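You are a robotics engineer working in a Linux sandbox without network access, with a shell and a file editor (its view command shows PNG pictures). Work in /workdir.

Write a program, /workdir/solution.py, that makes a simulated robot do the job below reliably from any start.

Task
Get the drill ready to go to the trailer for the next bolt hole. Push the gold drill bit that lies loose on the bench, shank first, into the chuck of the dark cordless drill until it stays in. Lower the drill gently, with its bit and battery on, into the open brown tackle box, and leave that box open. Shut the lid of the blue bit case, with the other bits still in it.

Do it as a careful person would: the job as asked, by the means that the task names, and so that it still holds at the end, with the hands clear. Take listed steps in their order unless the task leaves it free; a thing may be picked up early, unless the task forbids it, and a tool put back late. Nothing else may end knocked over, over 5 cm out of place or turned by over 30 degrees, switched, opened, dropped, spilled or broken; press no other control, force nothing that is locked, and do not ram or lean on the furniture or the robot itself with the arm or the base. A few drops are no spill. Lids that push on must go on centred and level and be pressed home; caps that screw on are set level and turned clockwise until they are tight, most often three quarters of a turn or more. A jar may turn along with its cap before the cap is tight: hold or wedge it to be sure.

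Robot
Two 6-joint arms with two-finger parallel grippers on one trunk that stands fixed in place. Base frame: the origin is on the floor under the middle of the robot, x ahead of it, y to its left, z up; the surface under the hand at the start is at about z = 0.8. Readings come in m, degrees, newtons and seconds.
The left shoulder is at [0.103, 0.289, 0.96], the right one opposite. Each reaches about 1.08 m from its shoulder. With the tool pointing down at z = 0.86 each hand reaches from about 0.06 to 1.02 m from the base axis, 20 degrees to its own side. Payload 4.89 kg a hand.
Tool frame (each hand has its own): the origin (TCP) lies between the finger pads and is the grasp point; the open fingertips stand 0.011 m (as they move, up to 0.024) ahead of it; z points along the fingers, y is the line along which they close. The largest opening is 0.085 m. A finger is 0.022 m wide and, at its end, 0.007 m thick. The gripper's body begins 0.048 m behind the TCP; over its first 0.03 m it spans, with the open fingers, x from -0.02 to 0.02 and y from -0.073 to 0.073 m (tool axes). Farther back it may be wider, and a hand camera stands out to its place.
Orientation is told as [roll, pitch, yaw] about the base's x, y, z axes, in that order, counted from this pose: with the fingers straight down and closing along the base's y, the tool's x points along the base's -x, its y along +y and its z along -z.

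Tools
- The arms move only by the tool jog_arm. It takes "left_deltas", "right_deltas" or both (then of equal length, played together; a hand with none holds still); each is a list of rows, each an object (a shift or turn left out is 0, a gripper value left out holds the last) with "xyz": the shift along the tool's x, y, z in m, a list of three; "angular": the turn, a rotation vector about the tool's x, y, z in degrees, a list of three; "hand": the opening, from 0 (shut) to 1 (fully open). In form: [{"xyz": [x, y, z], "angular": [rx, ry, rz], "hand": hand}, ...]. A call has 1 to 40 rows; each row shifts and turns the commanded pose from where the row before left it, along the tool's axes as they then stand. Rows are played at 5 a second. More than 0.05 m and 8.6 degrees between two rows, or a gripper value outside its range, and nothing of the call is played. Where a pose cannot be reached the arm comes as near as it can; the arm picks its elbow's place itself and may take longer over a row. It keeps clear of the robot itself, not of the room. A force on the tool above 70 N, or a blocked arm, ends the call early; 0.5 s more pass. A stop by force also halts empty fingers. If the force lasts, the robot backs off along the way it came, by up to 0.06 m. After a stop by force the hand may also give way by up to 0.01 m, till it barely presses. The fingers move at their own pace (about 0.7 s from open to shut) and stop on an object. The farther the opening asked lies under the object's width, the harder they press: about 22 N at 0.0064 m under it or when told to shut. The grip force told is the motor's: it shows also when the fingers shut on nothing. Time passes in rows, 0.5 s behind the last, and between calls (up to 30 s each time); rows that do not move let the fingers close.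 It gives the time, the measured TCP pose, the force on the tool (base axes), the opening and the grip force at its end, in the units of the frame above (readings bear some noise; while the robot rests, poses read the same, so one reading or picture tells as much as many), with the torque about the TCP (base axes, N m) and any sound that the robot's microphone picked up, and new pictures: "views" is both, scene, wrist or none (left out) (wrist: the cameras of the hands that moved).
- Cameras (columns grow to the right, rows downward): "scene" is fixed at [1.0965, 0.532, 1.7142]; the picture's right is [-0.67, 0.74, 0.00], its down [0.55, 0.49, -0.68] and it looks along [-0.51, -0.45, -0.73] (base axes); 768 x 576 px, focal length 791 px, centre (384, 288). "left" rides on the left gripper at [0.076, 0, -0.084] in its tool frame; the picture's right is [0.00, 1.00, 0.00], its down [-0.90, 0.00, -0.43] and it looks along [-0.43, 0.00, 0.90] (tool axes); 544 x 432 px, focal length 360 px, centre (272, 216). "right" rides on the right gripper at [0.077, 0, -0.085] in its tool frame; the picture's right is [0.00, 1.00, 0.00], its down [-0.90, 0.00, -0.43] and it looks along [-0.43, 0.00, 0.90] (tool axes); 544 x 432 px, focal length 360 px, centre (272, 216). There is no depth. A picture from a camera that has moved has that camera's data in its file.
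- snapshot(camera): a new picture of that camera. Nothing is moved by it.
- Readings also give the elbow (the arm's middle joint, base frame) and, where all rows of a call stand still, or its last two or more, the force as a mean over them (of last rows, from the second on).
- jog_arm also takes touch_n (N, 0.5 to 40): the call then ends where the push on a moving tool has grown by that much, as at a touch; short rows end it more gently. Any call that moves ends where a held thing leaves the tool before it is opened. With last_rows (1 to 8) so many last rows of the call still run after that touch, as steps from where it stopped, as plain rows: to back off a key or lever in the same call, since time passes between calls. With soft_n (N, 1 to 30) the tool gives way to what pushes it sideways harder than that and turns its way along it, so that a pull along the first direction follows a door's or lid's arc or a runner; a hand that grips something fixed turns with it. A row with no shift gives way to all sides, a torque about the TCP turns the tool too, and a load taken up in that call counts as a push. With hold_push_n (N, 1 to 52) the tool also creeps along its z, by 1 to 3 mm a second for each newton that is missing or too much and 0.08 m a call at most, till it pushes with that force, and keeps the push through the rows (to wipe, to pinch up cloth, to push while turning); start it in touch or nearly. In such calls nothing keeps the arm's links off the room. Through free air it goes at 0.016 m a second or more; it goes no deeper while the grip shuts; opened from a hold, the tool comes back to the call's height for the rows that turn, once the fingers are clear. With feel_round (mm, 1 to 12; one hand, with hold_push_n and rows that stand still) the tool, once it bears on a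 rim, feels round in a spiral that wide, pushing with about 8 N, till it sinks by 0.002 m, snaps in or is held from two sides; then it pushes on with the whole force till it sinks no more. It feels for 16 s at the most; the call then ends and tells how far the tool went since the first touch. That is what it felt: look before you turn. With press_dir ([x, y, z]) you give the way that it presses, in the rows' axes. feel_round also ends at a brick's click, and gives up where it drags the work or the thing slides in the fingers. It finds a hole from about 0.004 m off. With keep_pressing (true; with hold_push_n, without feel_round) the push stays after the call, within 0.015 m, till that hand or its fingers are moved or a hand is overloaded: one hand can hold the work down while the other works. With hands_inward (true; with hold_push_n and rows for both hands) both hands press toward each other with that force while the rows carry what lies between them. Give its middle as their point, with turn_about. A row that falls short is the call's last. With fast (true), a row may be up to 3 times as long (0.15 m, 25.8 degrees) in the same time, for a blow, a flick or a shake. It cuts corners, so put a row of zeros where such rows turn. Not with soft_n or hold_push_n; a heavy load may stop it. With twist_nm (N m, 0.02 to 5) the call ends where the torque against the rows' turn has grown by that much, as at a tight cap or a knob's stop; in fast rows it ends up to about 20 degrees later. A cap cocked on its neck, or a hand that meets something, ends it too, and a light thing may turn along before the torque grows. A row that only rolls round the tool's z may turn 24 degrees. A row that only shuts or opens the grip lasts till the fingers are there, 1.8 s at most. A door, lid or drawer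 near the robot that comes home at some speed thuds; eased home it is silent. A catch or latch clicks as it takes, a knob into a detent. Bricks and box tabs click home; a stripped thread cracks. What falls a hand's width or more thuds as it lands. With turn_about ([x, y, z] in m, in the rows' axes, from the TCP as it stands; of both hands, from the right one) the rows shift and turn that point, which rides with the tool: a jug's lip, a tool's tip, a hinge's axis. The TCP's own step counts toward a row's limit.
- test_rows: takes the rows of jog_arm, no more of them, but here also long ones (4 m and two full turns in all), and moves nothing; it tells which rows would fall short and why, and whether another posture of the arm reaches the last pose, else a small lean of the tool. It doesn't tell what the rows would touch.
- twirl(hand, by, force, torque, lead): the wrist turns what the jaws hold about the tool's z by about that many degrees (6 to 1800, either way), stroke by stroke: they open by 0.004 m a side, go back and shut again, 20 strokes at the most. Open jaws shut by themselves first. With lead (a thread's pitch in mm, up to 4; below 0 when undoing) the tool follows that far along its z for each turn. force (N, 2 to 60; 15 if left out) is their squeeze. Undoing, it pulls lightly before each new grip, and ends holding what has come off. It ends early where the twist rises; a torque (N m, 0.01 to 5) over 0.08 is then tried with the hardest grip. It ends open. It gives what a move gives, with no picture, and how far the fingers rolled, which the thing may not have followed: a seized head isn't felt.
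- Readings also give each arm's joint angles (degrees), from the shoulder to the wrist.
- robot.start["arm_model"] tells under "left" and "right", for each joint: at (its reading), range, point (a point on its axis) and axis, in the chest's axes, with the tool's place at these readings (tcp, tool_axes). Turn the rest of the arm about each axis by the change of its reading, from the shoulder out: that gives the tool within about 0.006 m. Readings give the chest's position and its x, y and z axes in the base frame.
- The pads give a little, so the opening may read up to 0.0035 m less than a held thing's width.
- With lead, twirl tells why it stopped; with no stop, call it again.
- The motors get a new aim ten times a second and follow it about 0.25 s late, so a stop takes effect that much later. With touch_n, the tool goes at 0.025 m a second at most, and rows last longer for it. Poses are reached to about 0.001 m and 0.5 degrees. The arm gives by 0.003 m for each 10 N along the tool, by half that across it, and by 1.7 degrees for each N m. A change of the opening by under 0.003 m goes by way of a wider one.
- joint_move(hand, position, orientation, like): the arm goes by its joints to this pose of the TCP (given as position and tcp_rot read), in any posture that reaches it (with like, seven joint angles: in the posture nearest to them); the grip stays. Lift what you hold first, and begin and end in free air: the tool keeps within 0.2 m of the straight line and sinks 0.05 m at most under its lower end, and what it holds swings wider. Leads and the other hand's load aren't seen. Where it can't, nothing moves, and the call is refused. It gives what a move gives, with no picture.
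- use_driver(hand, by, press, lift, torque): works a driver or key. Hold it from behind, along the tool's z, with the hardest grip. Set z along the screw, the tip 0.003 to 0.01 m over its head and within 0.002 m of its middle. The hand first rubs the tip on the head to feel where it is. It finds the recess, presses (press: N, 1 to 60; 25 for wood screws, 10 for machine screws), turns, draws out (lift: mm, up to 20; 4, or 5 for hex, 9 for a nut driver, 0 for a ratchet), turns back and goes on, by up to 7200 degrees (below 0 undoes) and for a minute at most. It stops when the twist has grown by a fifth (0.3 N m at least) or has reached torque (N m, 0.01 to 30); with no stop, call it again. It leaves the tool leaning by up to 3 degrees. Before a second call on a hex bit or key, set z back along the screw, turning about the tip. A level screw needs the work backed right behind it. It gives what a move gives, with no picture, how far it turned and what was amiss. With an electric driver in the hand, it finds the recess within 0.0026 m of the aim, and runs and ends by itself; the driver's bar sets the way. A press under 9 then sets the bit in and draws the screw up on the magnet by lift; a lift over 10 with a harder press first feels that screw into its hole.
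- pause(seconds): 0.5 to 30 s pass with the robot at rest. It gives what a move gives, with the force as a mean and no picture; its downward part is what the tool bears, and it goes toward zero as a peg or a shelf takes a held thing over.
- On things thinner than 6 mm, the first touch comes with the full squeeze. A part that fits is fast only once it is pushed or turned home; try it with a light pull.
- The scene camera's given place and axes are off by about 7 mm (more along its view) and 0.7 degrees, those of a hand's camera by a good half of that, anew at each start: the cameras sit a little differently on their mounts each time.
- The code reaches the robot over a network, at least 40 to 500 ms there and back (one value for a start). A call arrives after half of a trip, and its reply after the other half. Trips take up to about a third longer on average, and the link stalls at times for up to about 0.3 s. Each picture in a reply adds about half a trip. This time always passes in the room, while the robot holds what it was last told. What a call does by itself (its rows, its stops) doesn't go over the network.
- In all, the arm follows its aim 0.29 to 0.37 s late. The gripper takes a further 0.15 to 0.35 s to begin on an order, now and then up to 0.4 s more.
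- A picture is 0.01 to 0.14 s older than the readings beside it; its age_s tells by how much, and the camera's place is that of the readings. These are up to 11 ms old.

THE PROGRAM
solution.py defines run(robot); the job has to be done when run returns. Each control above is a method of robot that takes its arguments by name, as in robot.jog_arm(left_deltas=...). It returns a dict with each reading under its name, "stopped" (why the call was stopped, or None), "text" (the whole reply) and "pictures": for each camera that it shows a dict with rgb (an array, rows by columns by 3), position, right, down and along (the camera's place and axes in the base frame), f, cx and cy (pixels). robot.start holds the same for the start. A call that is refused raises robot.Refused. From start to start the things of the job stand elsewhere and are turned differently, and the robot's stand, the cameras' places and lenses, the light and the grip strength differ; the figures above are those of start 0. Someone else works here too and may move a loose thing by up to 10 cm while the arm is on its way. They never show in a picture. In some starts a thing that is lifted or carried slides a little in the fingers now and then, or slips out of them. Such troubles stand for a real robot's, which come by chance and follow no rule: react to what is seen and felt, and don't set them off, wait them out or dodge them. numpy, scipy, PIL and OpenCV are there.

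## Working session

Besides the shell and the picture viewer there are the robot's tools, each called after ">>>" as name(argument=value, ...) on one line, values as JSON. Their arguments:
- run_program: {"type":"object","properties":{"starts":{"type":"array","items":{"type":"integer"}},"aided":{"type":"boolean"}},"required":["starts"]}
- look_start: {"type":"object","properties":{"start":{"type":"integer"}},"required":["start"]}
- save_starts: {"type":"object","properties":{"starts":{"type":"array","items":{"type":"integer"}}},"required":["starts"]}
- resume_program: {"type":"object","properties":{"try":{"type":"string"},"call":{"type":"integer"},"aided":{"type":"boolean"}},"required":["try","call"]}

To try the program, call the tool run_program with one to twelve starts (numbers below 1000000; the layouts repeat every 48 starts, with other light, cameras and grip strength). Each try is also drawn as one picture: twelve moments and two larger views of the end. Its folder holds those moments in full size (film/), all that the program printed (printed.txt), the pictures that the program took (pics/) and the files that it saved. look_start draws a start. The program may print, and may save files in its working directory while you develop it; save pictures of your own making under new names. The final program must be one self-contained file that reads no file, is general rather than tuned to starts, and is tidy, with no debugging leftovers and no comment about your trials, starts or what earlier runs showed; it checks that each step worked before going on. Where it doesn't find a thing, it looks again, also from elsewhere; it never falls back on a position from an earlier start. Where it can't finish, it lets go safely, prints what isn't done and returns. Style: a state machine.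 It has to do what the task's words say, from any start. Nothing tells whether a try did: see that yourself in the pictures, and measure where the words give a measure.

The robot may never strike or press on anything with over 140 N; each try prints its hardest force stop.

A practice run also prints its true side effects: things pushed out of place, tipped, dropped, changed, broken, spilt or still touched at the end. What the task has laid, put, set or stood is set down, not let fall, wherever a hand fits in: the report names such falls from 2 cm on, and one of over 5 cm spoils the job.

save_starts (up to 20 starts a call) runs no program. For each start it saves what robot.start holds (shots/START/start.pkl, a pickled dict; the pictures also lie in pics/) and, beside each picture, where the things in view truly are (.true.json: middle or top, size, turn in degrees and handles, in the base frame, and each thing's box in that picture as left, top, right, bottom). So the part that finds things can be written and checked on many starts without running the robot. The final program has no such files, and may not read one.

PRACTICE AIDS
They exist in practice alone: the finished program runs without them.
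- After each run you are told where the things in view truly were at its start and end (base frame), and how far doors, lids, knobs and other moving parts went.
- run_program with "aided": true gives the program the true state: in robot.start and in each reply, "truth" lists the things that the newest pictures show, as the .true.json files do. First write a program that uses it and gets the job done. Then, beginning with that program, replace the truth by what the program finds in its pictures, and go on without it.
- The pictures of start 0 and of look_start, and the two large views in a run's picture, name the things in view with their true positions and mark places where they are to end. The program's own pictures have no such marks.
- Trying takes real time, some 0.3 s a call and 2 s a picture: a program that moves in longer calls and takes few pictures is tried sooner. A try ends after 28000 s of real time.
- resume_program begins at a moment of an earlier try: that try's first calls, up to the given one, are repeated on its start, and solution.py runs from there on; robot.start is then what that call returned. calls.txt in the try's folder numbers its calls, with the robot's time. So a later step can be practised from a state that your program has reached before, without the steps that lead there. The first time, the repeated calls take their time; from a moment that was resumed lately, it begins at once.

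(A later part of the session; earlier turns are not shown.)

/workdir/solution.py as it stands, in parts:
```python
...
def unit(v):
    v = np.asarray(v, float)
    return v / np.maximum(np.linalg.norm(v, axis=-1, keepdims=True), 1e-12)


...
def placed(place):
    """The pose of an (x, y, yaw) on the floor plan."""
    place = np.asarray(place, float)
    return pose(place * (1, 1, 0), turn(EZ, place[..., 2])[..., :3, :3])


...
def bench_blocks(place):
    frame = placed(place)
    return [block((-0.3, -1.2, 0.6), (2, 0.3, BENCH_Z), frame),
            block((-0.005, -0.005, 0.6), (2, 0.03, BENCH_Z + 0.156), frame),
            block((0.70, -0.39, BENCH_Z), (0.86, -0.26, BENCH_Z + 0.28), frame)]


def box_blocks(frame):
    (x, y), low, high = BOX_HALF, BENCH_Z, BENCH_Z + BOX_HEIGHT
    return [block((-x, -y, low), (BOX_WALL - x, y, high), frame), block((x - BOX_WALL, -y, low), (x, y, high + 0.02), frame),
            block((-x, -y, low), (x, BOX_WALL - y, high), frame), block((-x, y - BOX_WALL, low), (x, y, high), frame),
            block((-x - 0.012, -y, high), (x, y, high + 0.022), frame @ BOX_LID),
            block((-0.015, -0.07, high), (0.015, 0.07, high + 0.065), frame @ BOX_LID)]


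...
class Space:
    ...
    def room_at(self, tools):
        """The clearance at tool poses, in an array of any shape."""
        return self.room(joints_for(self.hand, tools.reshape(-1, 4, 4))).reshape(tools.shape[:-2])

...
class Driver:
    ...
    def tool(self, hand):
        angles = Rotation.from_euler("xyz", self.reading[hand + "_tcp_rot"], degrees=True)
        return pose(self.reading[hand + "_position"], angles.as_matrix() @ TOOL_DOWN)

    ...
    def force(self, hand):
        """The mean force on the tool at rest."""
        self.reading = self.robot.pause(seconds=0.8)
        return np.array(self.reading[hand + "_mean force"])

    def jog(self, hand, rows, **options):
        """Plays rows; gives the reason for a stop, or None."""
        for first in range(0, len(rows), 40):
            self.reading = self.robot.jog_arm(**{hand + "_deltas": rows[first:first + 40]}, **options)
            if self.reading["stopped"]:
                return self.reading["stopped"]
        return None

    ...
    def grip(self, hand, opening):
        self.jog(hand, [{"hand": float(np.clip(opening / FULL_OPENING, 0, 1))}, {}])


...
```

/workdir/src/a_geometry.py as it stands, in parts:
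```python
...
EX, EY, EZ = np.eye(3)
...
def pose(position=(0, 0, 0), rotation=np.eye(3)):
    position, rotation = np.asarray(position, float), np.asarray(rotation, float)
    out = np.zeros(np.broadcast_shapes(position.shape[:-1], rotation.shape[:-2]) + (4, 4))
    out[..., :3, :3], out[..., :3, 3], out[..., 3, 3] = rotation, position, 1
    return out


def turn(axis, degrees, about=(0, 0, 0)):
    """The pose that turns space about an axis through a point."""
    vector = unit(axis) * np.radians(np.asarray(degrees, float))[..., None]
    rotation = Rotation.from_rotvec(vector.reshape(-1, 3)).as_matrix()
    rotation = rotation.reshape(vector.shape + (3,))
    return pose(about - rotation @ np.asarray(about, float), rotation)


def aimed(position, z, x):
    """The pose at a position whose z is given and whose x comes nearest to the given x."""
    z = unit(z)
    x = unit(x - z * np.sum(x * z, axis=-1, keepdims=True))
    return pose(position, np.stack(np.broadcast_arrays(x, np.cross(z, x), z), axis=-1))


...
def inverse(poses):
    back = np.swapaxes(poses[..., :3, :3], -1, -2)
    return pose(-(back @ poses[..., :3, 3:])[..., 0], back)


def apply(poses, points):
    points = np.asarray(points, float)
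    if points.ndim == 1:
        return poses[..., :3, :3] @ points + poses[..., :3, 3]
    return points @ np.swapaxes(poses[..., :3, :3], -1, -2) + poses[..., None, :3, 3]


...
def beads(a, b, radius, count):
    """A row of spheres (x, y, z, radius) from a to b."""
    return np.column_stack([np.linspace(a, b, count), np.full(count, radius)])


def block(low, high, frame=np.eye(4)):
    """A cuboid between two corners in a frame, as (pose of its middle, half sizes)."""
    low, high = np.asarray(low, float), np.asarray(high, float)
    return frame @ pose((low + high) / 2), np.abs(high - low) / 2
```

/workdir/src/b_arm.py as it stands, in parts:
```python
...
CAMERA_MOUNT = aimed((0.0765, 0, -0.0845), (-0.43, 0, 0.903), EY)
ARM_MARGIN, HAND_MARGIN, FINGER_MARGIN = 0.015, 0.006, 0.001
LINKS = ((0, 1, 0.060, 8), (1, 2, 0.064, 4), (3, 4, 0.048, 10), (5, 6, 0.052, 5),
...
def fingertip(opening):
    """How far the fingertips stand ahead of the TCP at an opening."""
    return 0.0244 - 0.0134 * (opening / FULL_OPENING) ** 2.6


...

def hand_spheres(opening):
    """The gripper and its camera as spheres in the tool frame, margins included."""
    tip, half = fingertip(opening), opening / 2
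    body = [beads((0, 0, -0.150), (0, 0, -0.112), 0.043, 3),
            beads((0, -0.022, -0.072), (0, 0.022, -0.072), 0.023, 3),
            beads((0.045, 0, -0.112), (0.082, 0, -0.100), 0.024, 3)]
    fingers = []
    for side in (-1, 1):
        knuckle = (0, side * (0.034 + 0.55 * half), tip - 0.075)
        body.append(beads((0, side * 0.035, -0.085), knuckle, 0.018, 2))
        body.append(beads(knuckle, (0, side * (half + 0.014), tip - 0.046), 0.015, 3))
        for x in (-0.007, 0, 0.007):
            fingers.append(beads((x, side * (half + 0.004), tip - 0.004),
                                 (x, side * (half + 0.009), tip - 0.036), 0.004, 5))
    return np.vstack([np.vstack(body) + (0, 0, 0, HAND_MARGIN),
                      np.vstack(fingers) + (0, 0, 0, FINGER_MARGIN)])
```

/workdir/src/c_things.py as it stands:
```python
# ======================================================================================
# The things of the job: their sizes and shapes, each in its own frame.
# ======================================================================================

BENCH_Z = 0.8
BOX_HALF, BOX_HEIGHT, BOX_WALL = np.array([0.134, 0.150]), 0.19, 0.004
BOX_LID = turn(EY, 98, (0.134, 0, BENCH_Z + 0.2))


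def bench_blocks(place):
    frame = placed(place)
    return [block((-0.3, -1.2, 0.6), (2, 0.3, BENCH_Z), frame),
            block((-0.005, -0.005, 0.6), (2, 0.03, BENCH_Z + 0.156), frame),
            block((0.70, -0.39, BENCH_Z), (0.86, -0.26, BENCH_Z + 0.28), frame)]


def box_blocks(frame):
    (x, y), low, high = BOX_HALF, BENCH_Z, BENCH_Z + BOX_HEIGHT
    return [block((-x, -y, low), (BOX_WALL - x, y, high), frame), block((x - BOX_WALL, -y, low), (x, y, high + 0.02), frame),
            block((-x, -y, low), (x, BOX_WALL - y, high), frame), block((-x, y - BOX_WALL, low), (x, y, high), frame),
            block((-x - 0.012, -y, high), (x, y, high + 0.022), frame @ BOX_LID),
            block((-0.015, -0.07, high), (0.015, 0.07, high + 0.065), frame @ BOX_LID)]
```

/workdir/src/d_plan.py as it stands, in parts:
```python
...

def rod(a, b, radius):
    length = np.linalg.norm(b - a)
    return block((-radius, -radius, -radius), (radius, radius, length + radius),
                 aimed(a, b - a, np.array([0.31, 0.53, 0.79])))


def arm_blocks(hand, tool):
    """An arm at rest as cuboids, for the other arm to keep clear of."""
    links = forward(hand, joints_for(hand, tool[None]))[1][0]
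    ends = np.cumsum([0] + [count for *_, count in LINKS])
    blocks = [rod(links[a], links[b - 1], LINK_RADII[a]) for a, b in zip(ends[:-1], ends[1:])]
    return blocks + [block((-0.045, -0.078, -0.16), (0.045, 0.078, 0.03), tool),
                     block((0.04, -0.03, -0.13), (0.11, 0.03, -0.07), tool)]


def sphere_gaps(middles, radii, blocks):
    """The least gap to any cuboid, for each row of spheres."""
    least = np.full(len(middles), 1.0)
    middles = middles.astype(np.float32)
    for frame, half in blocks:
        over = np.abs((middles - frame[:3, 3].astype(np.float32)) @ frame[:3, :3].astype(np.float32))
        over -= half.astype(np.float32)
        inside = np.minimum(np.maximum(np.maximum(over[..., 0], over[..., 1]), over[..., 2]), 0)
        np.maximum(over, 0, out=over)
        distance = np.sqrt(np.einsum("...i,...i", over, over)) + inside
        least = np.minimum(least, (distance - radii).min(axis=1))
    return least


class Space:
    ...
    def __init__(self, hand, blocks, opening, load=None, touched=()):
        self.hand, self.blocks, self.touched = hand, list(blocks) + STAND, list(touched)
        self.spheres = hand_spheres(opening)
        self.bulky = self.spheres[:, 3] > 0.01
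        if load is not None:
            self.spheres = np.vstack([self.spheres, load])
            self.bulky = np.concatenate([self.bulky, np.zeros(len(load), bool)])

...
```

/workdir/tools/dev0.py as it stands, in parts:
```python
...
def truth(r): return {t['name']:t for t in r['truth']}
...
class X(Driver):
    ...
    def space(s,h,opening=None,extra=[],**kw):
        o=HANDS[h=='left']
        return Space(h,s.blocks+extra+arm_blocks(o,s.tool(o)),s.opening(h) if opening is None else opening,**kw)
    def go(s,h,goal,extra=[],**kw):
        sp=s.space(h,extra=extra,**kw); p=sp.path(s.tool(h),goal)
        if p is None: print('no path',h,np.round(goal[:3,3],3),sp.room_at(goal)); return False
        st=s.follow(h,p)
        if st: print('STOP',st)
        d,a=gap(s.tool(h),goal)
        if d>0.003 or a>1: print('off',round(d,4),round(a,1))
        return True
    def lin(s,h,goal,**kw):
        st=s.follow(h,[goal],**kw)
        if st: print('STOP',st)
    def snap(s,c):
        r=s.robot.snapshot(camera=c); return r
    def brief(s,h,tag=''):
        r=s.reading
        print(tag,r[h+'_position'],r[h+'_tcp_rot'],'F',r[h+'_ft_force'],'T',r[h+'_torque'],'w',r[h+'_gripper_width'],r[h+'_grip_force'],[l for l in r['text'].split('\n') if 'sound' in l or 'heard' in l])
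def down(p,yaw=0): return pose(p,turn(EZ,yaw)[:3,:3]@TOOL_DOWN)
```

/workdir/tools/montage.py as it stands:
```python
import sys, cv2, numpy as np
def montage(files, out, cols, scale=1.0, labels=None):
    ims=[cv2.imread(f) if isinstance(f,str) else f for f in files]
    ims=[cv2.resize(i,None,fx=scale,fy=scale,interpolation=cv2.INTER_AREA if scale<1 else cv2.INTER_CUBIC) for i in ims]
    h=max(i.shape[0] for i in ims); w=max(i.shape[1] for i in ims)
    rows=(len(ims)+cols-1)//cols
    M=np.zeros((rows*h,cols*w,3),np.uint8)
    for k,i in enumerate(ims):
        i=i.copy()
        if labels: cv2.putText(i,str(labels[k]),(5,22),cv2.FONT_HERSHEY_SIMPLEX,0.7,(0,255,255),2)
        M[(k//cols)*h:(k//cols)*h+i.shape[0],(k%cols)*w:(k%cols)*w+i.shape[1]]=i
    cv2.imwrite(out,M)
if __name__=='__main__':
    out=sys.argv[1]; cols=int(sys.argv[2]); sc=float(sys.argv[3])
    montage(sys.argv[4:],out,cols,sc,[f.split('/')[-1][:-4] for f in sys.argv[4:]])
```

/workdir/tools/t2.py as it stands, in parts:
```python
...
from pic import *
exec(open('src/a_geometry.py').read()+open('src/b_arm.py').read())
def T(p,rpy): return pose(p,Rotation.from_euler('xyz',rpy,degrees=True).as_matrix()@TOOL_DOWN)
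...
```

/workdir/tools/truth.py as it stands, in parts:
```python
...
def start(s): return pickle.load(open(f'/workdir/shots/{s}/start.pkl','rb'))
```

View /workdir/tmp/a.png

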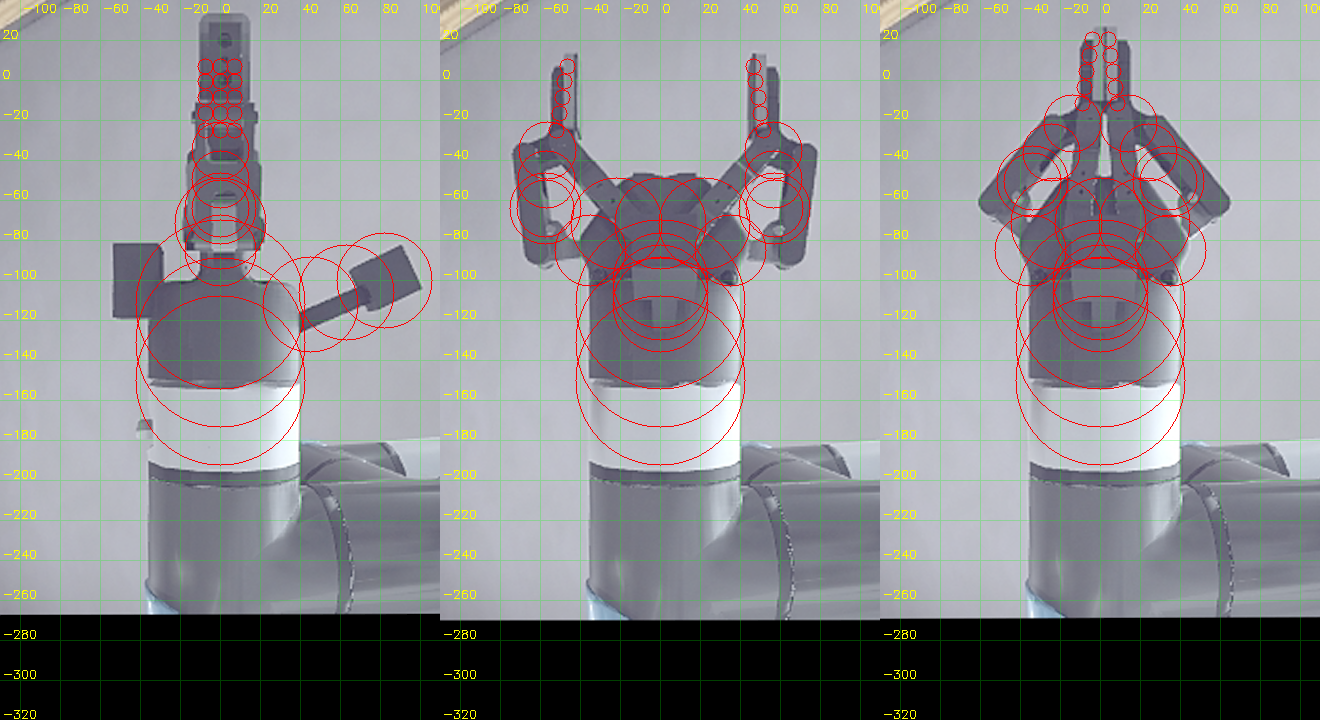

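View /workdir/tmp/b.png

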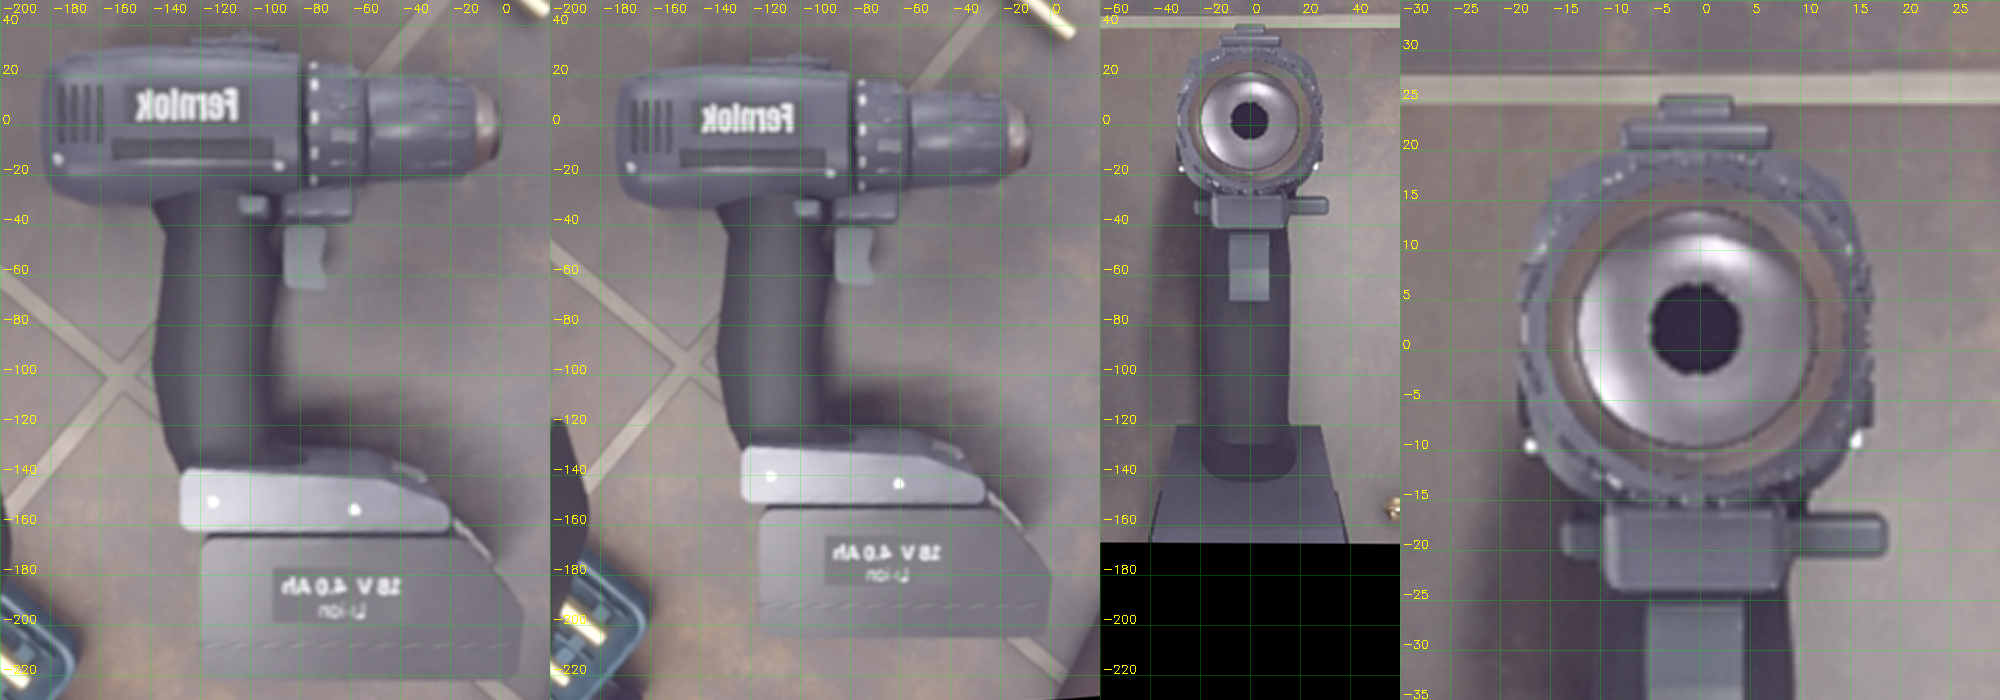

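```bash
cd /workdir; python3 - <<'EOF'
import re
s=open('src/a_geometry.py').read()
s=s[:s.index('def block(')]+'''def block(low, high, frame=np.eye(4), rounding=0.0):
    """A cuboid between two corners in a frame, as (pose of its middle, half sizes, rounding)."""
    low, high = np.asarray(low, float), np.asarray(high, float)
    return frame @ pose((low + high) / 2), np.abs(high - low) / 2, rounding


def rod(a, b, radius):
    """The capsule round the line from a to b, as a rounded cuboid."""
    along = np.subtract(b, a)
    return block(np.full(3, -radius), radius + np.linalg.norm(along) * EZ,
                 aimed(a, along, np.array([0.31, 0.53, 0.79])), radius)


def moved(blocks, frame):
    return [(frame @ middle, half, rounding) for middle, half, rounding in blocks]


'''
open('src/a_geometry.py','w').write(s)
s=open('src/d_plan.py').read()
s=s[:s.index('def rod(')]+s[s.index('def arm_blocks'):]
s=s.replace('for frame, half in blocks:','for frame, half, rounding in blocks:').replace('over -= half.astype(np.float32)','over -= (half - rounding).astype(np.float32)').replace('(distance - radii).min(axis=1))','(distance - radii).min(axis=1) - rounding)')
s=s.replace("self.spheres = hand_spheres(opening)\n        self.bulky = self.spheres[:, 3] > 0.01","self.spheres = hand_spheres(opening)\n        self.bulky = self.spheres[:, 2] < -0.03")
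open('src/d_plan.py','w').write(s)
s=open('src/b_arm.py').read()
s=s[:s.index('def hand_spheres')]+'''def hand_spheres(opening):
    """The gripper and its camera as spheres in the tool frame, margins included."""
    tip, half = fingertip(opening), opening / 2
    body = [beads((0, 0, -0.160), (0, 0, -0.128), 0.040, 2),
            beads((0, -0.020, -0.068), (0, 0.020, -0.068), 0.020, 3),
            beads((0, -0.028, -0.094), (0, 0.028, -0.094), 0.020, 3),
            beads((0.026, 0, -0.112), (0.054, 0, -0.116), 0.013, 2),
            [(0.084, 0, -0.098, 0.021)]]
    fingers = []
    for side in (-1, 1):
        body.append(beads((-0.043, side * 0.009, -0.091), (-0.043, side * 0.009, -0.109), 0.013, 2))
        body.append(beads((0, side * (half + 0.020), tip - 0.053),
                          (0, side * (0.050 + 0.2 * half), -0.061 - 0.5 * half), 0.017, 3))
        for x in (-0.007, 0, 0.007):
            fingers.append([(x, side * (half + 0.004), tip - 0.004, 0.004)])
        for x in (-0.0055, 0.0055):
            fingers.append(beads((x, side * (half + 0.0065), tip - 0.012),
                                 (x, side * (half + 0.008), tip - 0.036), 0.0065, 3))
    return np.vstack([np.vstack(body) + (0, 0, 0, HAND_MARGIN),
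                      np.vstack(fingers) + (0, 0, 0, FINGER_MARGIN)])


'''
s=s.replace('ARM_MARGIN, HAND_MARGIN, FINGER_MARGIN = 0.015, 0.006, 0.001','ARM_MARGIN, HAND_MARGIN, FINGER_MARGIN = 0.012, 0.003, 0.0')
open('src/b_arm.py','w').write(s)
s=open('src/c_things.py').read()
s+='''# The drill's frame lies in the chuck's mouth: z points out of the chuck, y away from the battery.
DRILL_BLOCKS = [
    block((-0.016, -0.016, -0.030), (0.016, 0.016, 0.0), rounding=0.008),
    block((-0.021, -0.021, -0.075), (0.021, 0.021, -0.008), rounding=0.015),
    block((-0.027, -0.027, -0.100), (0.027, 0.027, -0.052), rounding=0.015),
    block((-0.029, -0.030, -0.182), (0.029, 0.036, -0.080), rounding=0.015),
    block((-0.014, -0.040, -0.090), (0.014, -0.025, -0.058)),
    block((-0.031, -0.037, -0.106), (0.031, -0.027, -0.092)),
    block((-0.008, -0.066, -0.090), (0.008, -0.040, -0.070)),
    block((-0.031, -0.154, -0.125), (0.031, -0.130, -0.050)),
    block((-0.037, -0.205, -0.116), (0.037, -0.154, -0.027)),
    block((-0.037, -0.205, -0.030), (0.037, -0.180, 0.001)),
    block((-0.037, -0.037, -0.020), (0.037, 0.037, 0.002), turn(EX, -47, (0, 0, 0)) if False else pose((0, -0.155, -0.026)) @ turn(EX, -45))]
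DRILL_HANDLE = block((-0.017, -0.140, -0.137), (0.017, -0.020, -0.091), rounding=0.016)
DRILL_ON_BACK = pose((0, 0, BENCH_Z + 0.176)) @ turn(EX, 18.9)
BIT_LENGTH, BIT_RADIUS = 0.116, 0.0045


'''
open('src/c_things.py','w').write(s)
EOF
cat > tools/t3.py <<'EOF'
import glob
exec(''.join(open(f).read() for f in sorted(glob.glob('src/[a-e]_*.py'))))
bl=DRILL_BLOCKS+[rod((0,0,0),(0,0,0.088),0.0045)]+moved([block((-1,-1,0.6),(1,1,0.8))],inverse(DRILL_ON_BACK))
sp=hand_spheres(0.056)
for gam in (0,10,15,20,25,30,35,45):
  for flip in (0,180):
    best=[]
    for Y in np.arange(-0.115,-0.075,0.005):
        for beta in range(-20,30,3):
            g=pose((0,Y,-0.114))@turn(EY,gam)@turn(EX,-beta)@aimed((0,0,0),-EZ,-EY)@turn(EZ,flip)@pose((0,0,-0.008))
            gs=np.array([g@pose((0,0,-d)) for d in (0,0.02,0.04,0.06)])
            best.append((round(float(sphere_gaps(apply(gs,sp[:,:3]),sp[:,3],bl).min()),4),round(Y,3),beta))
    print(gam,flip,sorted(best)[-3:], 'Y=-.095:',max(b for b in best if abs(b[1]+0.095)<1e-6))
EOF
python3 tools/t3.py | sed 's/np.float64//g'
```

```text
0 0 [(-0.0044, (-0.11), 16), (-0.004, (-0.1), 13), (-0.0037, (-0.105), 16)] Y=-.095: (-0.0061, (-0.095), 13)
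0 180 [(-0.0122, (-0.115), 1), (-0.0116, (-0.085), -11), (-0.0115, (-0.075), -14)] Y=-.095: (-0.0126, (-0.095), -8)
10 0 [(-0.0052, (-0.11), 19), (-0.0037, (-0.105), 16), (-0.0029, (-0.115), 19)] Y=-.095: (-0.0062, (-0.095), 13)
10 180 [(-0.0117, (-0.09), -8), (-0.0117, (-0.08), -11), (-0.0116, (-0.075), -14)] Y=-.095: (-0.0141, (-0.095), -5)
15 0 [(-0.0045, (-0.115), 22), (-0.0039, (-0.105), 16), (-0.0034, (-0.11), 19)] Y=-.095: (-0.005, (-0.095), 13)
15 180 [(-0.0085, (-0.08), -8), (-0.0077, (-0.075), -11), (-0.0073, (-0.075), 16)] Y=-.095: (-0.011, (-0.095), -5)
20 0 [(-0.0024, (-0.11), 19), (-0.002, (-0.1), 16), (-0.0007, (-0.115), 22)] Y=-.095: (-0.005, (-0.095), 13)
20 180 [(-0.0033, (-0.075), 16), (-0.0031, (-0.08), -5), (-0.0031, (-0.075), -5)] Y=-.095: (-0.0067, (-0.095), -2)
25 0 [(0.0011, (-0.11), 22), (0.0016, (-0.115), 22), (0.0016, (-0.105), 19)] Y=-.095: (-0.0017, (-0.095), 16)
25 180 [(0.0017, (-0.08), -2), (0.0017, (-0.075), -2), (0.002, (-0.075), -5)] Y=-.095: (-0.0005, (-0.095), 1)
30 0 [(0.0055, (-0.1), 16), (0.0059, (-0.105), 19), (0.0062, (-0.11), 19)] Y=-.095: (0.0035, (-0.095), 16)
30 180 [(0.0049, (-0.09), 4), (0.0049, (-0.085), 4), (0.005, (-0.085), 1)] Y=-.095: (0.0032, (-0.095), 4)
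35 0 [(0.0071, (-0.1), 16), (0.0073, (-0.1), 19), (0.0073, (-0.095), 10)] Y=-.095: (0.0073, (-0.095), 10)
35 180 [(0.0067, (-0.09), 7), (0.0075, (-0.09), 4), (0.0081, (-0.095), 7)] Y=-.095: (0.0081, (-0.095), 7)
45 0 [(0.0064, (-0.085), 1), (0.0075, (-0.085), -5), (0.0076, (-0.085), -2)] Y=-.095: (0.0051, (-0.095), 16)
45 180 [(0.0064, (-0.085), 1), (0.0075, (-0.085), -5), (0.0076, (-0.085), -2)] Y=-.095: (0.0051, (-0.095), 16)
```

```bash
cd /workdir; cat >> tools/dev0.py <<'EOF'
def scene_from_truth(x,T,bench):
    B=T['brown tackle box']; x.box=placed([*B['centre'][:2],B['yaw']])
    C=T['blue bit case']; x.case=placed([*C['centre'][:2],C['yaw']])
    a=unit(T['drill chuck']['axis']); m=np.array(T['drill chuck']['pivot'])
    x.drill=placed([m[0],m[1],np.degrees(np.arctan2(a[0],-a[1]))])@DRILL_ON_BACK
    x.fixed=bench_blocks(bench)+box_blocks(x.box)+[block((-0.09,-0.15,0.8),(0.09,0.1,0.97),x.case)]
    x.blocks=x.fixed+moved(DRILL_BLOCKS+[DRILL_HANDLE],x.drill)
EOF
cat src/[a-e]_*.py tools/dev0.py > solution.py; cat >> solution.py <<'EOF'
def run(robot):
    x=X(robot); T=truth(robot.start)
    scene_from_truth(x,T,[0.252,0.086,45])
    s=unit([1,-1,0]); b=np.array([0.470,-0.045,0.8045]); m=x.drill[:3,3]; a=x.drill[:3,2]
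    x.go('right',down([0.25,-0.5,1.25]))
    h='left'; phi=25; f=np.radians(phi)
    R=aimed((0,0,0),s*np.sin(f)-EZ*np.cos(f), s)
    low=apply(R,[-0.011,0,0.0244]); g=b-s*0.03
    p=g-low; p[2]=0.8-low[2]+0.001
    G=pose(p,R[:3,:3])
    x.grip(h,0.035)
    print('room',x.space(h).room_at(G))
    x.go(h,pose(EZ*0.08)@G); x.snap(h)
    x.lin(h,G,step=0.01); x.lin(h,G,step=0.01); x.brief(h,'at'); x.snap(h)
    x.grip(h,0); x.brief(h,'shut'); x.snap(h)
    held=inverse(x.tool(h))@aimed(b+s*0.058,-s,EZ)
    print(np.round(held,4))
    x.lin(h,pose(EZ*0.08)@x.tool(h)); x.brief(h,'lift'); print(truth(x.snap(h)).get('large drill bit'))
    C=x.drill@turn(EZ,np.arange(0,360,10))@inverse(held)
    room=x.space(h).room_at(C); print(np.round(room,3))
    I=C[np.argmax(room)]
    x.go(h,pose(a*0.05)@I,load=np.column_stack([apply(held,beads((0,0,0),(0,0,0.116),0,8)[:,:3]),np.full(8,0.01)])); x.snap(h)
    x.lin(h,pose(a*0.006)@I,step=0.01);x.lin(h,pose(a*0.006)@I,step=0.01); print(truth(x.snap(h)).get('large drill bit')); x.snap('scene')
    print('pred',apply(x.tool(h)@held,[0,0,0.058]))
    x.brief(h,'pre'); F0=x.force(h)
    for k in range(22):
        x.jog(h,[{'xyz':(-held[:3,2]*0.002).tolist()},{},{},{}])
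        e=apply(inverse(x.drill)@x.tool(h)@held,[0,0,0])
        F=x.drill[:3,:3].T@(np.array(x.reading[h+'_mean force'])-F0)
        print(k,np.round(e*1000,1),'F',np.round(F,1),x.reading['stopped'], [l for l in x.reading['text'].split('\n') if 'sound' in l or 'click' in l])
        if F[2]>30: break
    print(truth(x.snap(h)).get('large drill bit')); x.snap('scene')
EOF
```

```text
(no output)
```

>>> run_program(starts=[2], aided=true)

```text
start 2: the program ran to its end; ended at 72 s after 42 calls; force stops 0; side effects: drill floor bit is still touched; picture: runs/008_start2/film.png
truly, at the start (base frame, m): drill chuck middle [0.611, 0.008, 0.948], turned to -0.0 degrees (shut 0.0, open 360.0); black cordless drill middle [0.643, 0.02, 0.86], turned 111.0 degrees; blue bit case lid middle [0.702, 0.316, 0.888], turned to 112.0 degrees (shut 0.0, open 112.0); drill speed switch middle [0.557, -0.012, 0.891], slid to 0.0 (shut 0.0, open 0.01); drill clutch ring middle [0.6, 0.004, 0.913], turned to 0.0 degrees (shut 0.0, open 120.0); drill trigger middle [0.642, 0.02, 0.886], slid to -0.0 (shut 0.0, open 0.008); drill direction switch middle [0.618, 0.016, 0.873], slid to 0.005 (shut -0.005, open 0.005); large drill bit middle [0.47, -0.045, 0.805], turned -135.0 degrees; thickest drill bit middle [0.736, 0.203, 0.809], turned -135.0 degrees; thick drill bit middle [0.759, 0.219, 0.808], turned -135.0 degrees; brown tackle box middle [0.828, -0.241, 0.895], turned -41.0 degrees; drill battery middle [0.761, 0.065, 0.864], turned 111.0 degrees; blue bit case middle [0.776, 0.243, 0.811], turned -135.0 degrees; medium drill bit middle [0.785, 0.233, 0.807], turned -135.0 degrees; thin drill bit middle [0.807, 0.251, 0.806], turned -135.0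 degrees; tackle box lid middle [0.932, -0.332, 1.136], turned to 98.0 degrees (shut 0.0, open 98.0)
truly, at the end (base frame, m): drill chuck middle [0.609, 0.008, 0.948], turned to 0.1 degrees (shut 0.0, open 360.0); black cordless drill middle [0.641, 0.02, 0.86], turned 110.0 degrees; blue bit case lid middle [0.702, 0.316, 0.888], turned to 112.0 degrees (shut 0.0, open 112.0); large drill bit middle [0.629, 0.015, 1.01], turned 69.0 degrees; drill clutch ring middle [0.598, 0.004, 0.913], turned to 0.0 degrees (shut 0.0, open 120.0); drill trigger middle [0.641, 0.02, 0.886], slid to -0.0 (shut 0.0, open 0.008); drill direction switch middle [0.617, 0.016, 0.873], slid to 0.005 (shut -0.005, open 0.005); drill battery middle [0.76, 0.064, 0.864], turned 110.0 degrees; thickest drill bit middle [0.736, 0.203, 0.809], turned -135.0 degrees; blue bit case latch middle [0.809, 0.155, 0.818], slid to 0.0 (shut 0.0, open 0.022); thick drill bit middle [0.759, 0.219, 0.808], turned -135.0 degrees; medium drill bit middle [0.785, 0.233, 0.807], turned -135.0 degrees; blue bit case middle [0.776, 0.243, 0.811], turned -135.0 degrees; thin drill bit middle [0.807, 0.251, 0.806], turned -135.0 degrees; brown tackle box middle [0.828, -0.241, 0.895], turned -41.0 degrees
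truly, parts that move: drill chuck turns from 0 (shut) to 360 (open) degrees: -0 at the start, -0 to 0.1 on the way, 0.1 at the end; blue bit case lid turns from 0 (shut) to 112 (open) degrees: 112 at the start, 112 to 112 on the way, 112 at the end; drill speed switch slides from 0 (shut) to 10 (open) mm: 0 at the start, 0 to 0 on the way, 0 at the end; drill clutch ring turns from 0 (shut) to 120 (open) degrees: 0 at the start, 0 to 0 on the way, 0 at the end; drill trigger slides from 0 (shut) to 8 (open) mm: -0 at the start, -0 to -0 on the way, -0 at the end; drill direction switch slides from -5 (shut) to 5 (open) mm: 5 at the start, 5 to 5 on the way, 5 at the end; tackle box lid turns from 0 (shut) to 98 (open) degrees: 98 at the start, 98 to 98 on the way, 98 at the end; blue bit case latch slides from 0 (shut) to 22 (open) mm: 0 at the start, 0 to 0 on the way, 0 at the end
room -1.0
no path left [ 0.449 -0.024  0.908] -1.0
at [0.4485, -0.0235, 0.8283] [-0.2, 24.9, 134.9] F [0.5, -0.5, -0.3] T [-0.02, -0.02, 0.01] w 0.0346 0.1 []
shut [0.4485, -0.0236, 0.8284] [-0.2, 24.9, 135.0] F [0.3, 0.7, 0.2] T [-0.02, -0.01, 0.05] w 0.0093 36.7 []
[[ 4.21e-01 -0.00e+00 -9.07e-01  7.01e-02]
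 [-3.20e-03 -1.00e+00 -1.50e-03  1.00e-04]
 [-9.07e-01  3.50e-03 -4.21e-01  5.89e-02]
 [ 0.00e+00  0.00e+00  0.00e+00  1.00e+00]]
lift [0.448, -0.0253, 0.9086] [-0.2, 24.9, 134.9] F [0.1, -0.8, -0.7] T [0.0, 0.04, 0.01] w 0.0093 37.1 []
{'name': 'large drill bit', 'centre': [0.469, -0.047, 0.885], 'size': [0.009, 0.009, 0.116], 'yaw': -136.0, 'tilt': 90, 'foot_top_z': [0.88, 0.89]}
[ 0.069  0.069  0.069  0.069  0.069  0.069  0.069  0.069  0.069  0.069
  0.069  0.069  0.069  0.069  0.066 -1.    -1.    -1.    -1.    -1.
 -1.    -1.    -1.    -1.    -1.    -1.    -1.    -1.    -1.    -1.
  0.007  0.013  0.023  0.036  0.053  0.069]
{'name': 'large drill bit', 'centre': [0.639, 0.02, 1.036], 'size': [0.009, 0.009, 0.116], 'yaw': 69.0, 'tilt': 19, 'foot_top_z': [0.979, 1.093]}
pred [0.63916576 0.01911019 1.03606391]
pre [0.627, 0.0311, 1.0707] [-18.7, -48.8, -4.5] F [0.4, -0.7, -0.8] T [0.0, -0.03, 0.02] w 0.0093 37.4 []
0 [0.5 0.2 4.1] F [ 0.1  0.2 -0.1] None []
1 [ 1.5 -0.2  2. ] F [ 0.   0.2 -0.4] None []
2 [1.  0.3 0.8] F [-0.1  0.4 -0.1] None []
3 [ 1.5  0.9 -1.7] F [ 0.2  0.2 -0.1] None []
4 [ 0.5 -0.3 -3.6] F [ 0.1  0.2 -0.1] None []
5 [ 0.4 -0.7 -5.7] F [0.  1.1 0. ] None []
6 [ 0.8 -0.3 -8.1] F [ 0.1  0.7 -0.2] None []
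7 [  0.2   0.1 -10.1] F [ 0.2  0.3 -0.2] None []
8 [  1.   -0.  -11.5] F [-0.3  0.1  0.2] None []
9 [  1.5   0.4 -14.1] F [-0.3  0.2 -0.2] None []
10 [  0.8   0.4 -16.3] F [ 0.2  0.4 -0.2] None []
11 [  0.9   0.2 -17.6] F [-0.1  0.2  0.1] None []
12 [  0.6   0.4 -19.6] F [-0.2  0.1 -0.2] None []
13 [  0.9  -0.1 -21.3] F [-0.2  0.8  3.1] None []
14 [  0.8  -0.3 -21.3] F [0.3 0.3 6.7] None []
15 [  0.9   0.1 -21.4] F [-0.4 -0.   8.6] None []
16 [  0.5   0.1 -21.7] F [ 0.5  0.3 12.2] None []
17 [ -0.1  -0.9 -22.6] F [-1.6 -1.8 15.3] None []
18 [ -0.   -0.7 -22.8] F [-1.4 -2.8 17.9] None []
19 [  0.2  -0.7 -22.9] F [-1.5 -2.3 20.8] None []
20 [ -0.6  -0.9 -23.1] F [-1.2 -0.3 23.8] None []
21 [ -0.5  -0.8 -25.3] F [-1.2 -1.  24.5] None []
{'name': 'large drill bit', 'centre': [0.629, 0.015, 1.01], 'size': [0.009, 0.009, 0.116], 'yaw': 69.0, 'tilt': 19, 'foot_top_z': [0.953, 1.067]}
```

```bash
cd /workdir; tail -4 runs/008_start2/calls.txt; python3 tools/montage.py tmp/a.png 4 0.9 $(ls runs/008_start2/pics/*.png | sed -n 4,20p | grep left); cat src/[a-e]_*.py tools/dev0.py > solution.py; cat >> solution.py <<'EOF'
def run(robot):
    x=X(robot); h='left'
    a=unit([0.3,0.11,0.95]); m=np.array([0.62,0.011,0.976])
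    x.drill=placed([m[0],m[1],np.degrees(np.arctan2(a[0],-a[1]))])@DRILL_ON_BACK
    held=aimed([0.0701,0.0001,0.0589],[-0.907,-0.0015,-0.421],EZ)
    def step(d):
        x.jog(h,[{'xyz':(-held[:3,2]*d).tolist()},{},{},{}])
        e=apply(inverse(x.drill)@x.tool(h)@held,[0,0,0])
        F=x.drill[:3,:3].T@(np.array(x.reading[h+'_mean force']))
        c=truth(x.snap(h)) if k%3==0 else {}
        print(k,np.round(e*1000,1),'F',np.round(F,1),x.reading['stopped'], [l for l in x.reading['text'].split('\n') if 'sound' in l or 'click' in l],c.get('large drill bit',{}).get('centre'),c.get('drill chuck',{}).get('pivot'))
        return F
    for k in range(12):
        if step(0.002)[2]>42: break
    print(x.reading['text'])
    for k in range(24):
        if step(-0.002)[2]<-8: break
    x.snap('scene')
EOF
```

```text
39 70.1 s jog_arm
40 71.7 s jog_arm
41 71.9 s snapshot
42 72.3 s snapshot
```

>>> resume_program(try="runs/008_start2", call=40, aided=true)

```text
start 2: the program ran to its end; ended at 133 s after 49 calls; force stops 0; side effects: drill floor bit is still touched; picture: runs/009_start2/film.png
truly, at the start (base frame, m): drill chuck middle [0.611, 0.008, 0.948], turned to -0.0 degrees (shut 0.0, open 360.0); black cordless drill middle [0.643, 0.02, 0.86], turned 111.0 degrees; blue bit case lid middle [0.702, 0.316, 0.888], turned to 112.0 degrees (shut 0.0, open 112.0); drill speed switch middle [0.557, -0.012, 0.891], slid to 0.0 (shut 0.0, open 0.01); drill clutch ring middle [0.6, 0.004, 0.913], turned to 0.0 degrees (shut 0.0, open 120.0); drill trigger middle [0.642, 0.02, 0.886], slid to -0.0 (shut 0.0, open 0.008); drill direction switch middle [0.618, 0.016, 0.873], slid to 0.005 (shut -0.005, open 0.005); large drill bit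 middle [0.47, -0.045, 0.805], turned -135.0 degrees; thickest drill bit middle [0.736, 0.203, 0.809], turned -135.0 degrees; thick drill bit middle [0.759, 0.219, 0.808], turned -135.0 degrees; brown tackle box middle [0.828, -0.241, 0.895], turned -41.0 degrees; drill battery middle [0.761, 0.065, 0.864], turned 111.0 degrees; blue bit case middle [0.776, 0.243, 0.811], turned -135.0 degrees; medium drill bit middle [0.785, 0.233, 0.807], turned -135.0 degrees; thin drill bit middle [0.807, 0.251, 0.806], turned -135.0 degrees; tackle box lid middle [0.932, -0.332, 1.136], turned to 98.0 degrees (shut 0.0, open 98.0)
truly, at the end (base frame, m): drill chuck middle [0.616, 0.006, 0.948], turned to -0.2 degrees (shut 0.0, open 360.0); black cordless drill middle [0.647, 0.019, 0.86], turned 111.0 degrees; blue bit case lid middle [0.702, 0.316, 0.888], turned to 112.0 degrees (shut 0.0, open 112.0); large drill bit middle [0.635, 0.013, 1.01], turned 68.0 degrees; drill clutch ring middle [0.604, 0.002, 0.913], turned to 0.0 degrees (shut 0.0, open 120.0); drill trigger middle [0.647, 0.018, 0.886], slid to -0.0 (shut 0.0, open 0.008); drill direction switch middle [0.623, 0.014, 0.873], slid to 0.005 (shut -0.005, open 0.005); drill battery middle [0.765, 0.064, 0.864], turned 111.0 degrees; thickest drill bit middle [0.736, 0.203, 0.809], turned -135.0 degrees; blue bit case latch middle [0.809, 0.155, 0.818], slid to 0.0 (shut 0.0, open 0.022); thick drill bit middle [0.759, 0.219, 0.808], turned -135.0 degrees; medium drill bit middle [0.785, 0.233, 0.807], turned -135.0 degrees; blue bit case middle [0.776, 0.243, 0.811], turned -135.0 degrees; thin drill bit middle [0.807, 0.251, 0.806], turned -135.0 degrees; brown tackle box middle [0.828, -0.241, 0.895], turned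 -41.0 degrees
truly, parts that move: drill chuck turns from 0 (shut) to 360 (open) degrees: -0 at the start, -0.2 to 0.1 on the way, -0.2 at the end; blue bit case lid turns from 0 (shut) to 112 (open) degrees: 112 at the start, 112 to 112 on the way, 112 at the end; drill speed switch slides from 0 (shut) to 10 (open) mm: 0 at the start, 0 to 0 on the way, 0 at the end; drill clutch ring turns from 0 (shut) to 120 (open) degrees: 0 at the start, 0 to 0 on the way, 0 at the end; drill trigger slides from 0 (shut) to 8 (open) mm: -0 at the start, -0 to -0 on the way, -0 at the end; drill direction switch slides from -5 (shut) to 5 (open) mm: 5 at the start, 5 to 5 on the way, 5 at the end; tackle box lid turns from 0 (shut) to 98 (open) degrees: 98 at the start, 98 to 98 on the way, 98 at the end; blue bit case latch slides from 0 (shut) to 22 (open) mm: 0 at the start, 0 to 0 on the way, 0 at the end
-49.2, -4.4]
left_ft_force: [-3.3, 0.5, 3.6]
left_mean force: [-3.23, 0.39, 3.0]
left_torque: [-0.04, -0.06, 0.0]
left_gripper_width: 0.0
left_grip_force: 26.7
left_joint angles: [23.2, 18.3, 0.0, 117.9, 187.8, 86.1, 12.2]
left_elbow: [0.1798, 0.3613, 1.3644]
right_position: [0.251, -0.499, 1.2502]
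right_tcp_rot: [0.0, 0.0, 0.0]
right_ft_force: [0.0, -0.1, 1.2]
right_mean force: [0.02, -0.01, 0.01]
right_torque: [-0.01, 0.01, -0.01]
right_gripper_width: 0.0851
right_grip_force: 0.2
right_joint angles: [-62.9, -40.3, 0.0, 98.2, 58.0, 90.0, -62.9]
right_elbow: [-0.0575, -0.1754, 1.2831]
left joints allow a turn about the tool's z of: [180.0, -160.0]
chest position: [-0.0002, 0.0, 0.9601]
chest axes: [[1.0, 0.0, 0.0002], [0.0, 1.0, 0.0], [-0.0002, 0.0, 1.0]]
hardest press of base, trunk or arm so far: 31 N
0 [  2.3   2.5 -60.6] F [ 1.7  3.3 -2. ] None [] [0.634, 0.013, 1.01] [0.623, 0.009, 0.976]
1 [  2.5   2.7 -57.9] F [ 1.5  2.5 -1.6] None [] None None
2 [  2.6   2.4 -56. ] F [ 1.5  2.3 -1.3] None [] None None
3 [  2.5   2.1 -52.6] F [ 1.4  1.4 -0.6] None [] [0.634, 0.014, 1.01] [0.623, 0.01, 0.976]
4 [  2.    2.5 -50.7] F [ 1.1  1.  -1. ] None [] None None
5 [  1.9   2.4 -48.8] F [ 1.7  1.9 -0.9] None [] None None
6 [  2.1   2.  -47.2] F [ 1.6  2.6 -1. ] None [] [0.634, 0.014, 1.01] [0.624, 0.01, 0.976]
7 [  2.7   2.1 -44.6] F [ 0.4  0.3 -0.3] None [] None None
8 [  2.9   2.5 -42.6] F [-0.2 -0.4 -0. ] None [] None None
9 [  2.1   2.6 -41.7] F [ 1.   0.5 -0.6] None [] [0.634, 0.014, 1.01] [0.624, 0.01, 0.976]
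10 [  2.    2.5 -39.6] F [ 1.2  1.7 -1. ] None [] None None
11 [  2.5   1.8 -36.9] F [ 1.6  2.9 -0.8] None [] None None
12 [  1.9   1.8 -34.4] F [ 1.3  1.8 -1.4] None [] [0.635, 0.013, 1.01] [0.624, 0.009, 0.976]
13 [  1.2   2.3 -33.3] F [ 1.1  1.  -1.1] None [] None None
14 [  1.2   2.2 -30.9] F [ 1.3  1.7 -1.2] None [] None None
15 [  0.9   2.7 -28.9] F [0.8 0.5 0.5] None [] [0.635, 0.014, 1.01] [0.624, 0.01, 0.976]
16 [  1.7   2.2 -27.4] F [ 0.3  0.2 -0.1] None [] None None
17 [  1.8   2.3 -25.3] F [ 1.1  1.4 -0.9] None [] None None
18 [  1.7   2.7 -23.1] F [-0.1 -0.1  0.3] None [] [0.635, 0.014, 1.01] [0.624, 0.01, 0.976]
19 [  2.3   2.2 -21.9] F [-0.3  0.1  0.2] None [] None None
20 [  1.5   2.6 -19.6] F [ 0.1  0.1 -0.1] None [] None None
21 [  1.8   2.3 -17.5] F [-0.  -0.1 -0. ] None [] [0.635, 0.014, 1.01] [0.624, 0.01, 0.976]
22 [  1.9   2.2 -15.2] F [ 0.6  1.3 -0.7] None [] None None
23 [  1.8   2.  -12.8] F [ 1.1  1.7 -0.8] None [] None None
```

View /workdir/tmp/a.png

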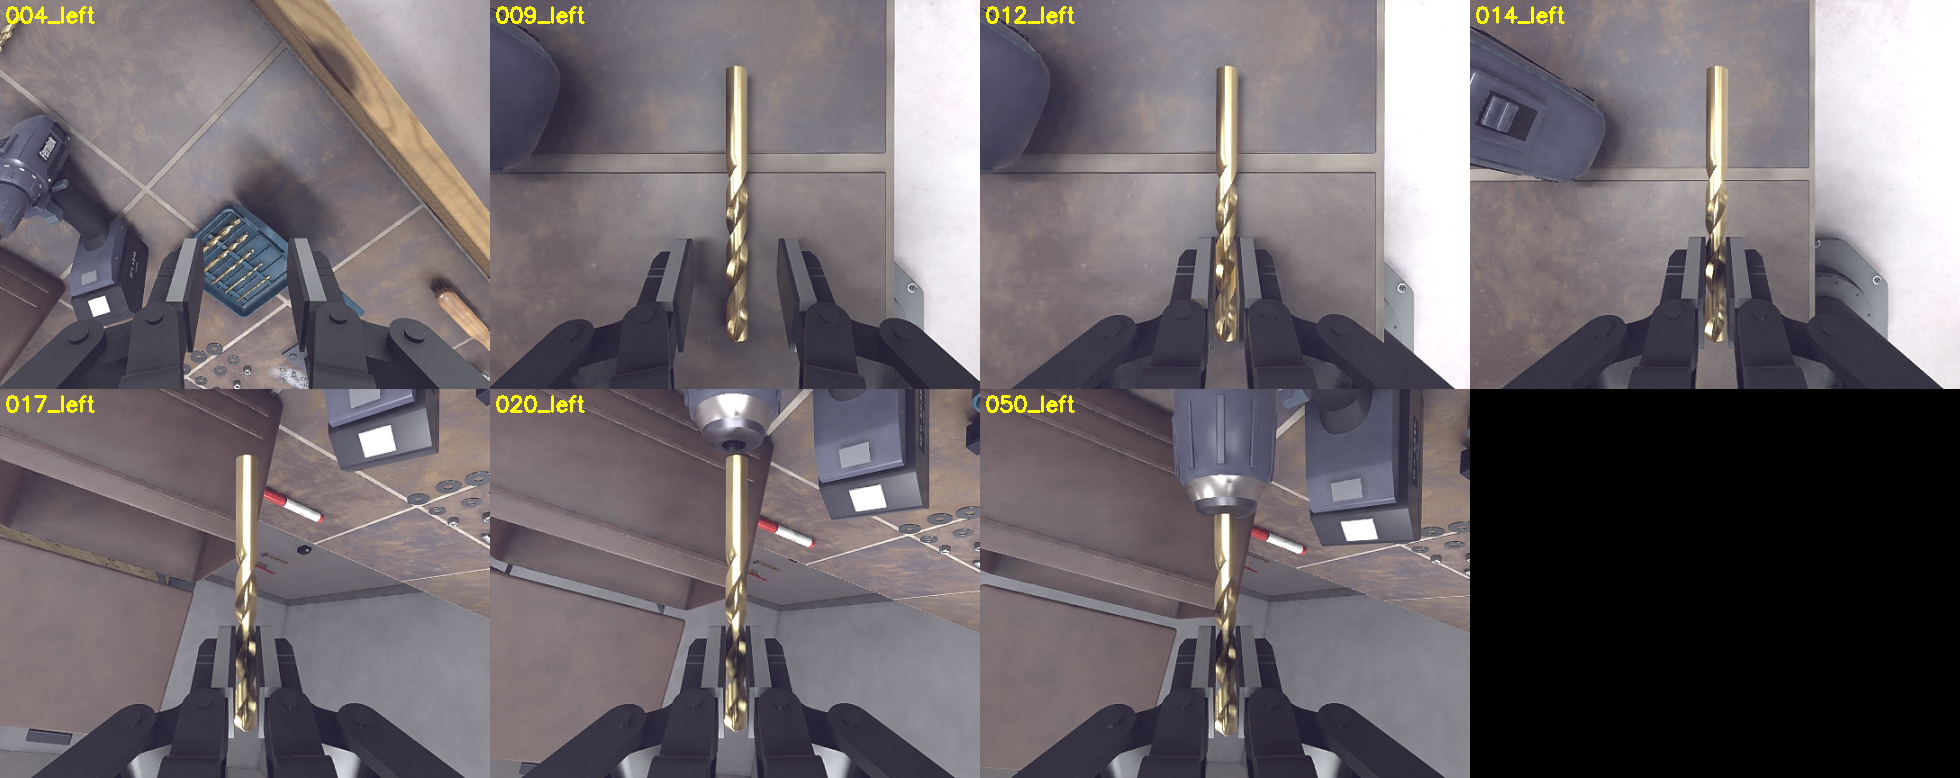

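```bash
cd /workdir; head -14 runs/009_start2/printed.txt | cut -c1-200; grep -ri "sound\|click" runs/009_start2/*.txt runs/008_start2/*.txt | head
```

```text
0 [  1.9   2.7 -39.8] F [1.1 1.1 1.3] None [] [0.634, 0.012, 1.01] [0.623, 0.009, 0.976]
1 [  2.2   2.8 -41.5] F [1.3 2.1 1.4] None [] None None
2 [  2.8   2.6 -43.7] F [1.5 2.4 1.8] None [] None None
3 [  3.1   2.4 -45.8] F [1.1 2.3 1.4] None [] [0.633, 0.014, 1.01] [0.623, 0.01, 0.976]
4 [  2.6   2.4 -46.2] F [1.4 2.2 1.4] None [] None None
5 [  2.1   2.2 -48.5] F [1.4 2.  1.1] None [] None None
6 [  2.    2.3 -50.2] F [1.5 1.9 1.3] None [] [0.634, 0.012, 1.01] [0.623, 0.009, 0.976]
7 [  1.3   2.1 -53.1] F [1.  1.  0.5] None [] None None
8 [  2.    2.  -54.3] F [1.1 1.7 1.2] None [] None None
9 [  1.6   2.7 -56.2] F [1.3 1.7 0.8] None [] [0.634, 0.013, 1.01] [0.623, 0.009, 0.976]
10 [  2.2   2.8 -58.6] F [1.6 2.6 1.7] None [] None None
11 [  1.8   2.2 -60.7] F [1.5 3.7 1.9] None [] None None
time_s: 91.3
left_position: [0.6038, 0.0234, 1.0089]
```

```bash
cd /workdir; cat src/[a-e]_*.py tools/dev0.py > solution.py; cat >> solution.py <<'EOF'
def run(robot):
    x=X(robot); h='left'
    a=unit([0.3,0.11,0.95]); m=np.array([0.62,0.011,0.976])
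    x.drill=placed([m[0],m[1],np.degrees(np.arctan2(a[0],-a[1]))])@DRILL_ON_BACK
    held=aimed([0.0701,0.0001,0.0589],[-0.907,-0.0015,-0.421],EZ)
    known=set(l.split(':')[0] for l in robot.start['text'].split('\n'))
    def step(d):
        x.jog(h,[{'xyz':(-held[:3,2]*d).tolist()},{},{},{}])
        e=apply(inverse(x.drill)@x.tool(h)@held,[0,0,0])
        F=x.drill[:3,:3].T@(np.array(x.reading[h+'_mean force']))
        print('%.1f:%.1f'%(e[2]*1000,F[2]),*[l for l in x.reading['text'].split('\n') if l.split(':')[0] not in known],end=' | ')
        return F
    for lim in (1.5,4,7,11,16):
        print('\npush',lim)
        for k in range(12):
            if step(0.0012)[2]>lim: break
        print('\npull')
        for k in range(10+lim.__int__()//2):
            f=step(-0.0015)[2]
            if f<-6: break
        if f<-6: break
    for k in range(10):
        if step(-0.0015)[2]<-18: break
    print(truth(x.snap(h)).get('large drill bit'))
EOF
```

```text
(no output)
```

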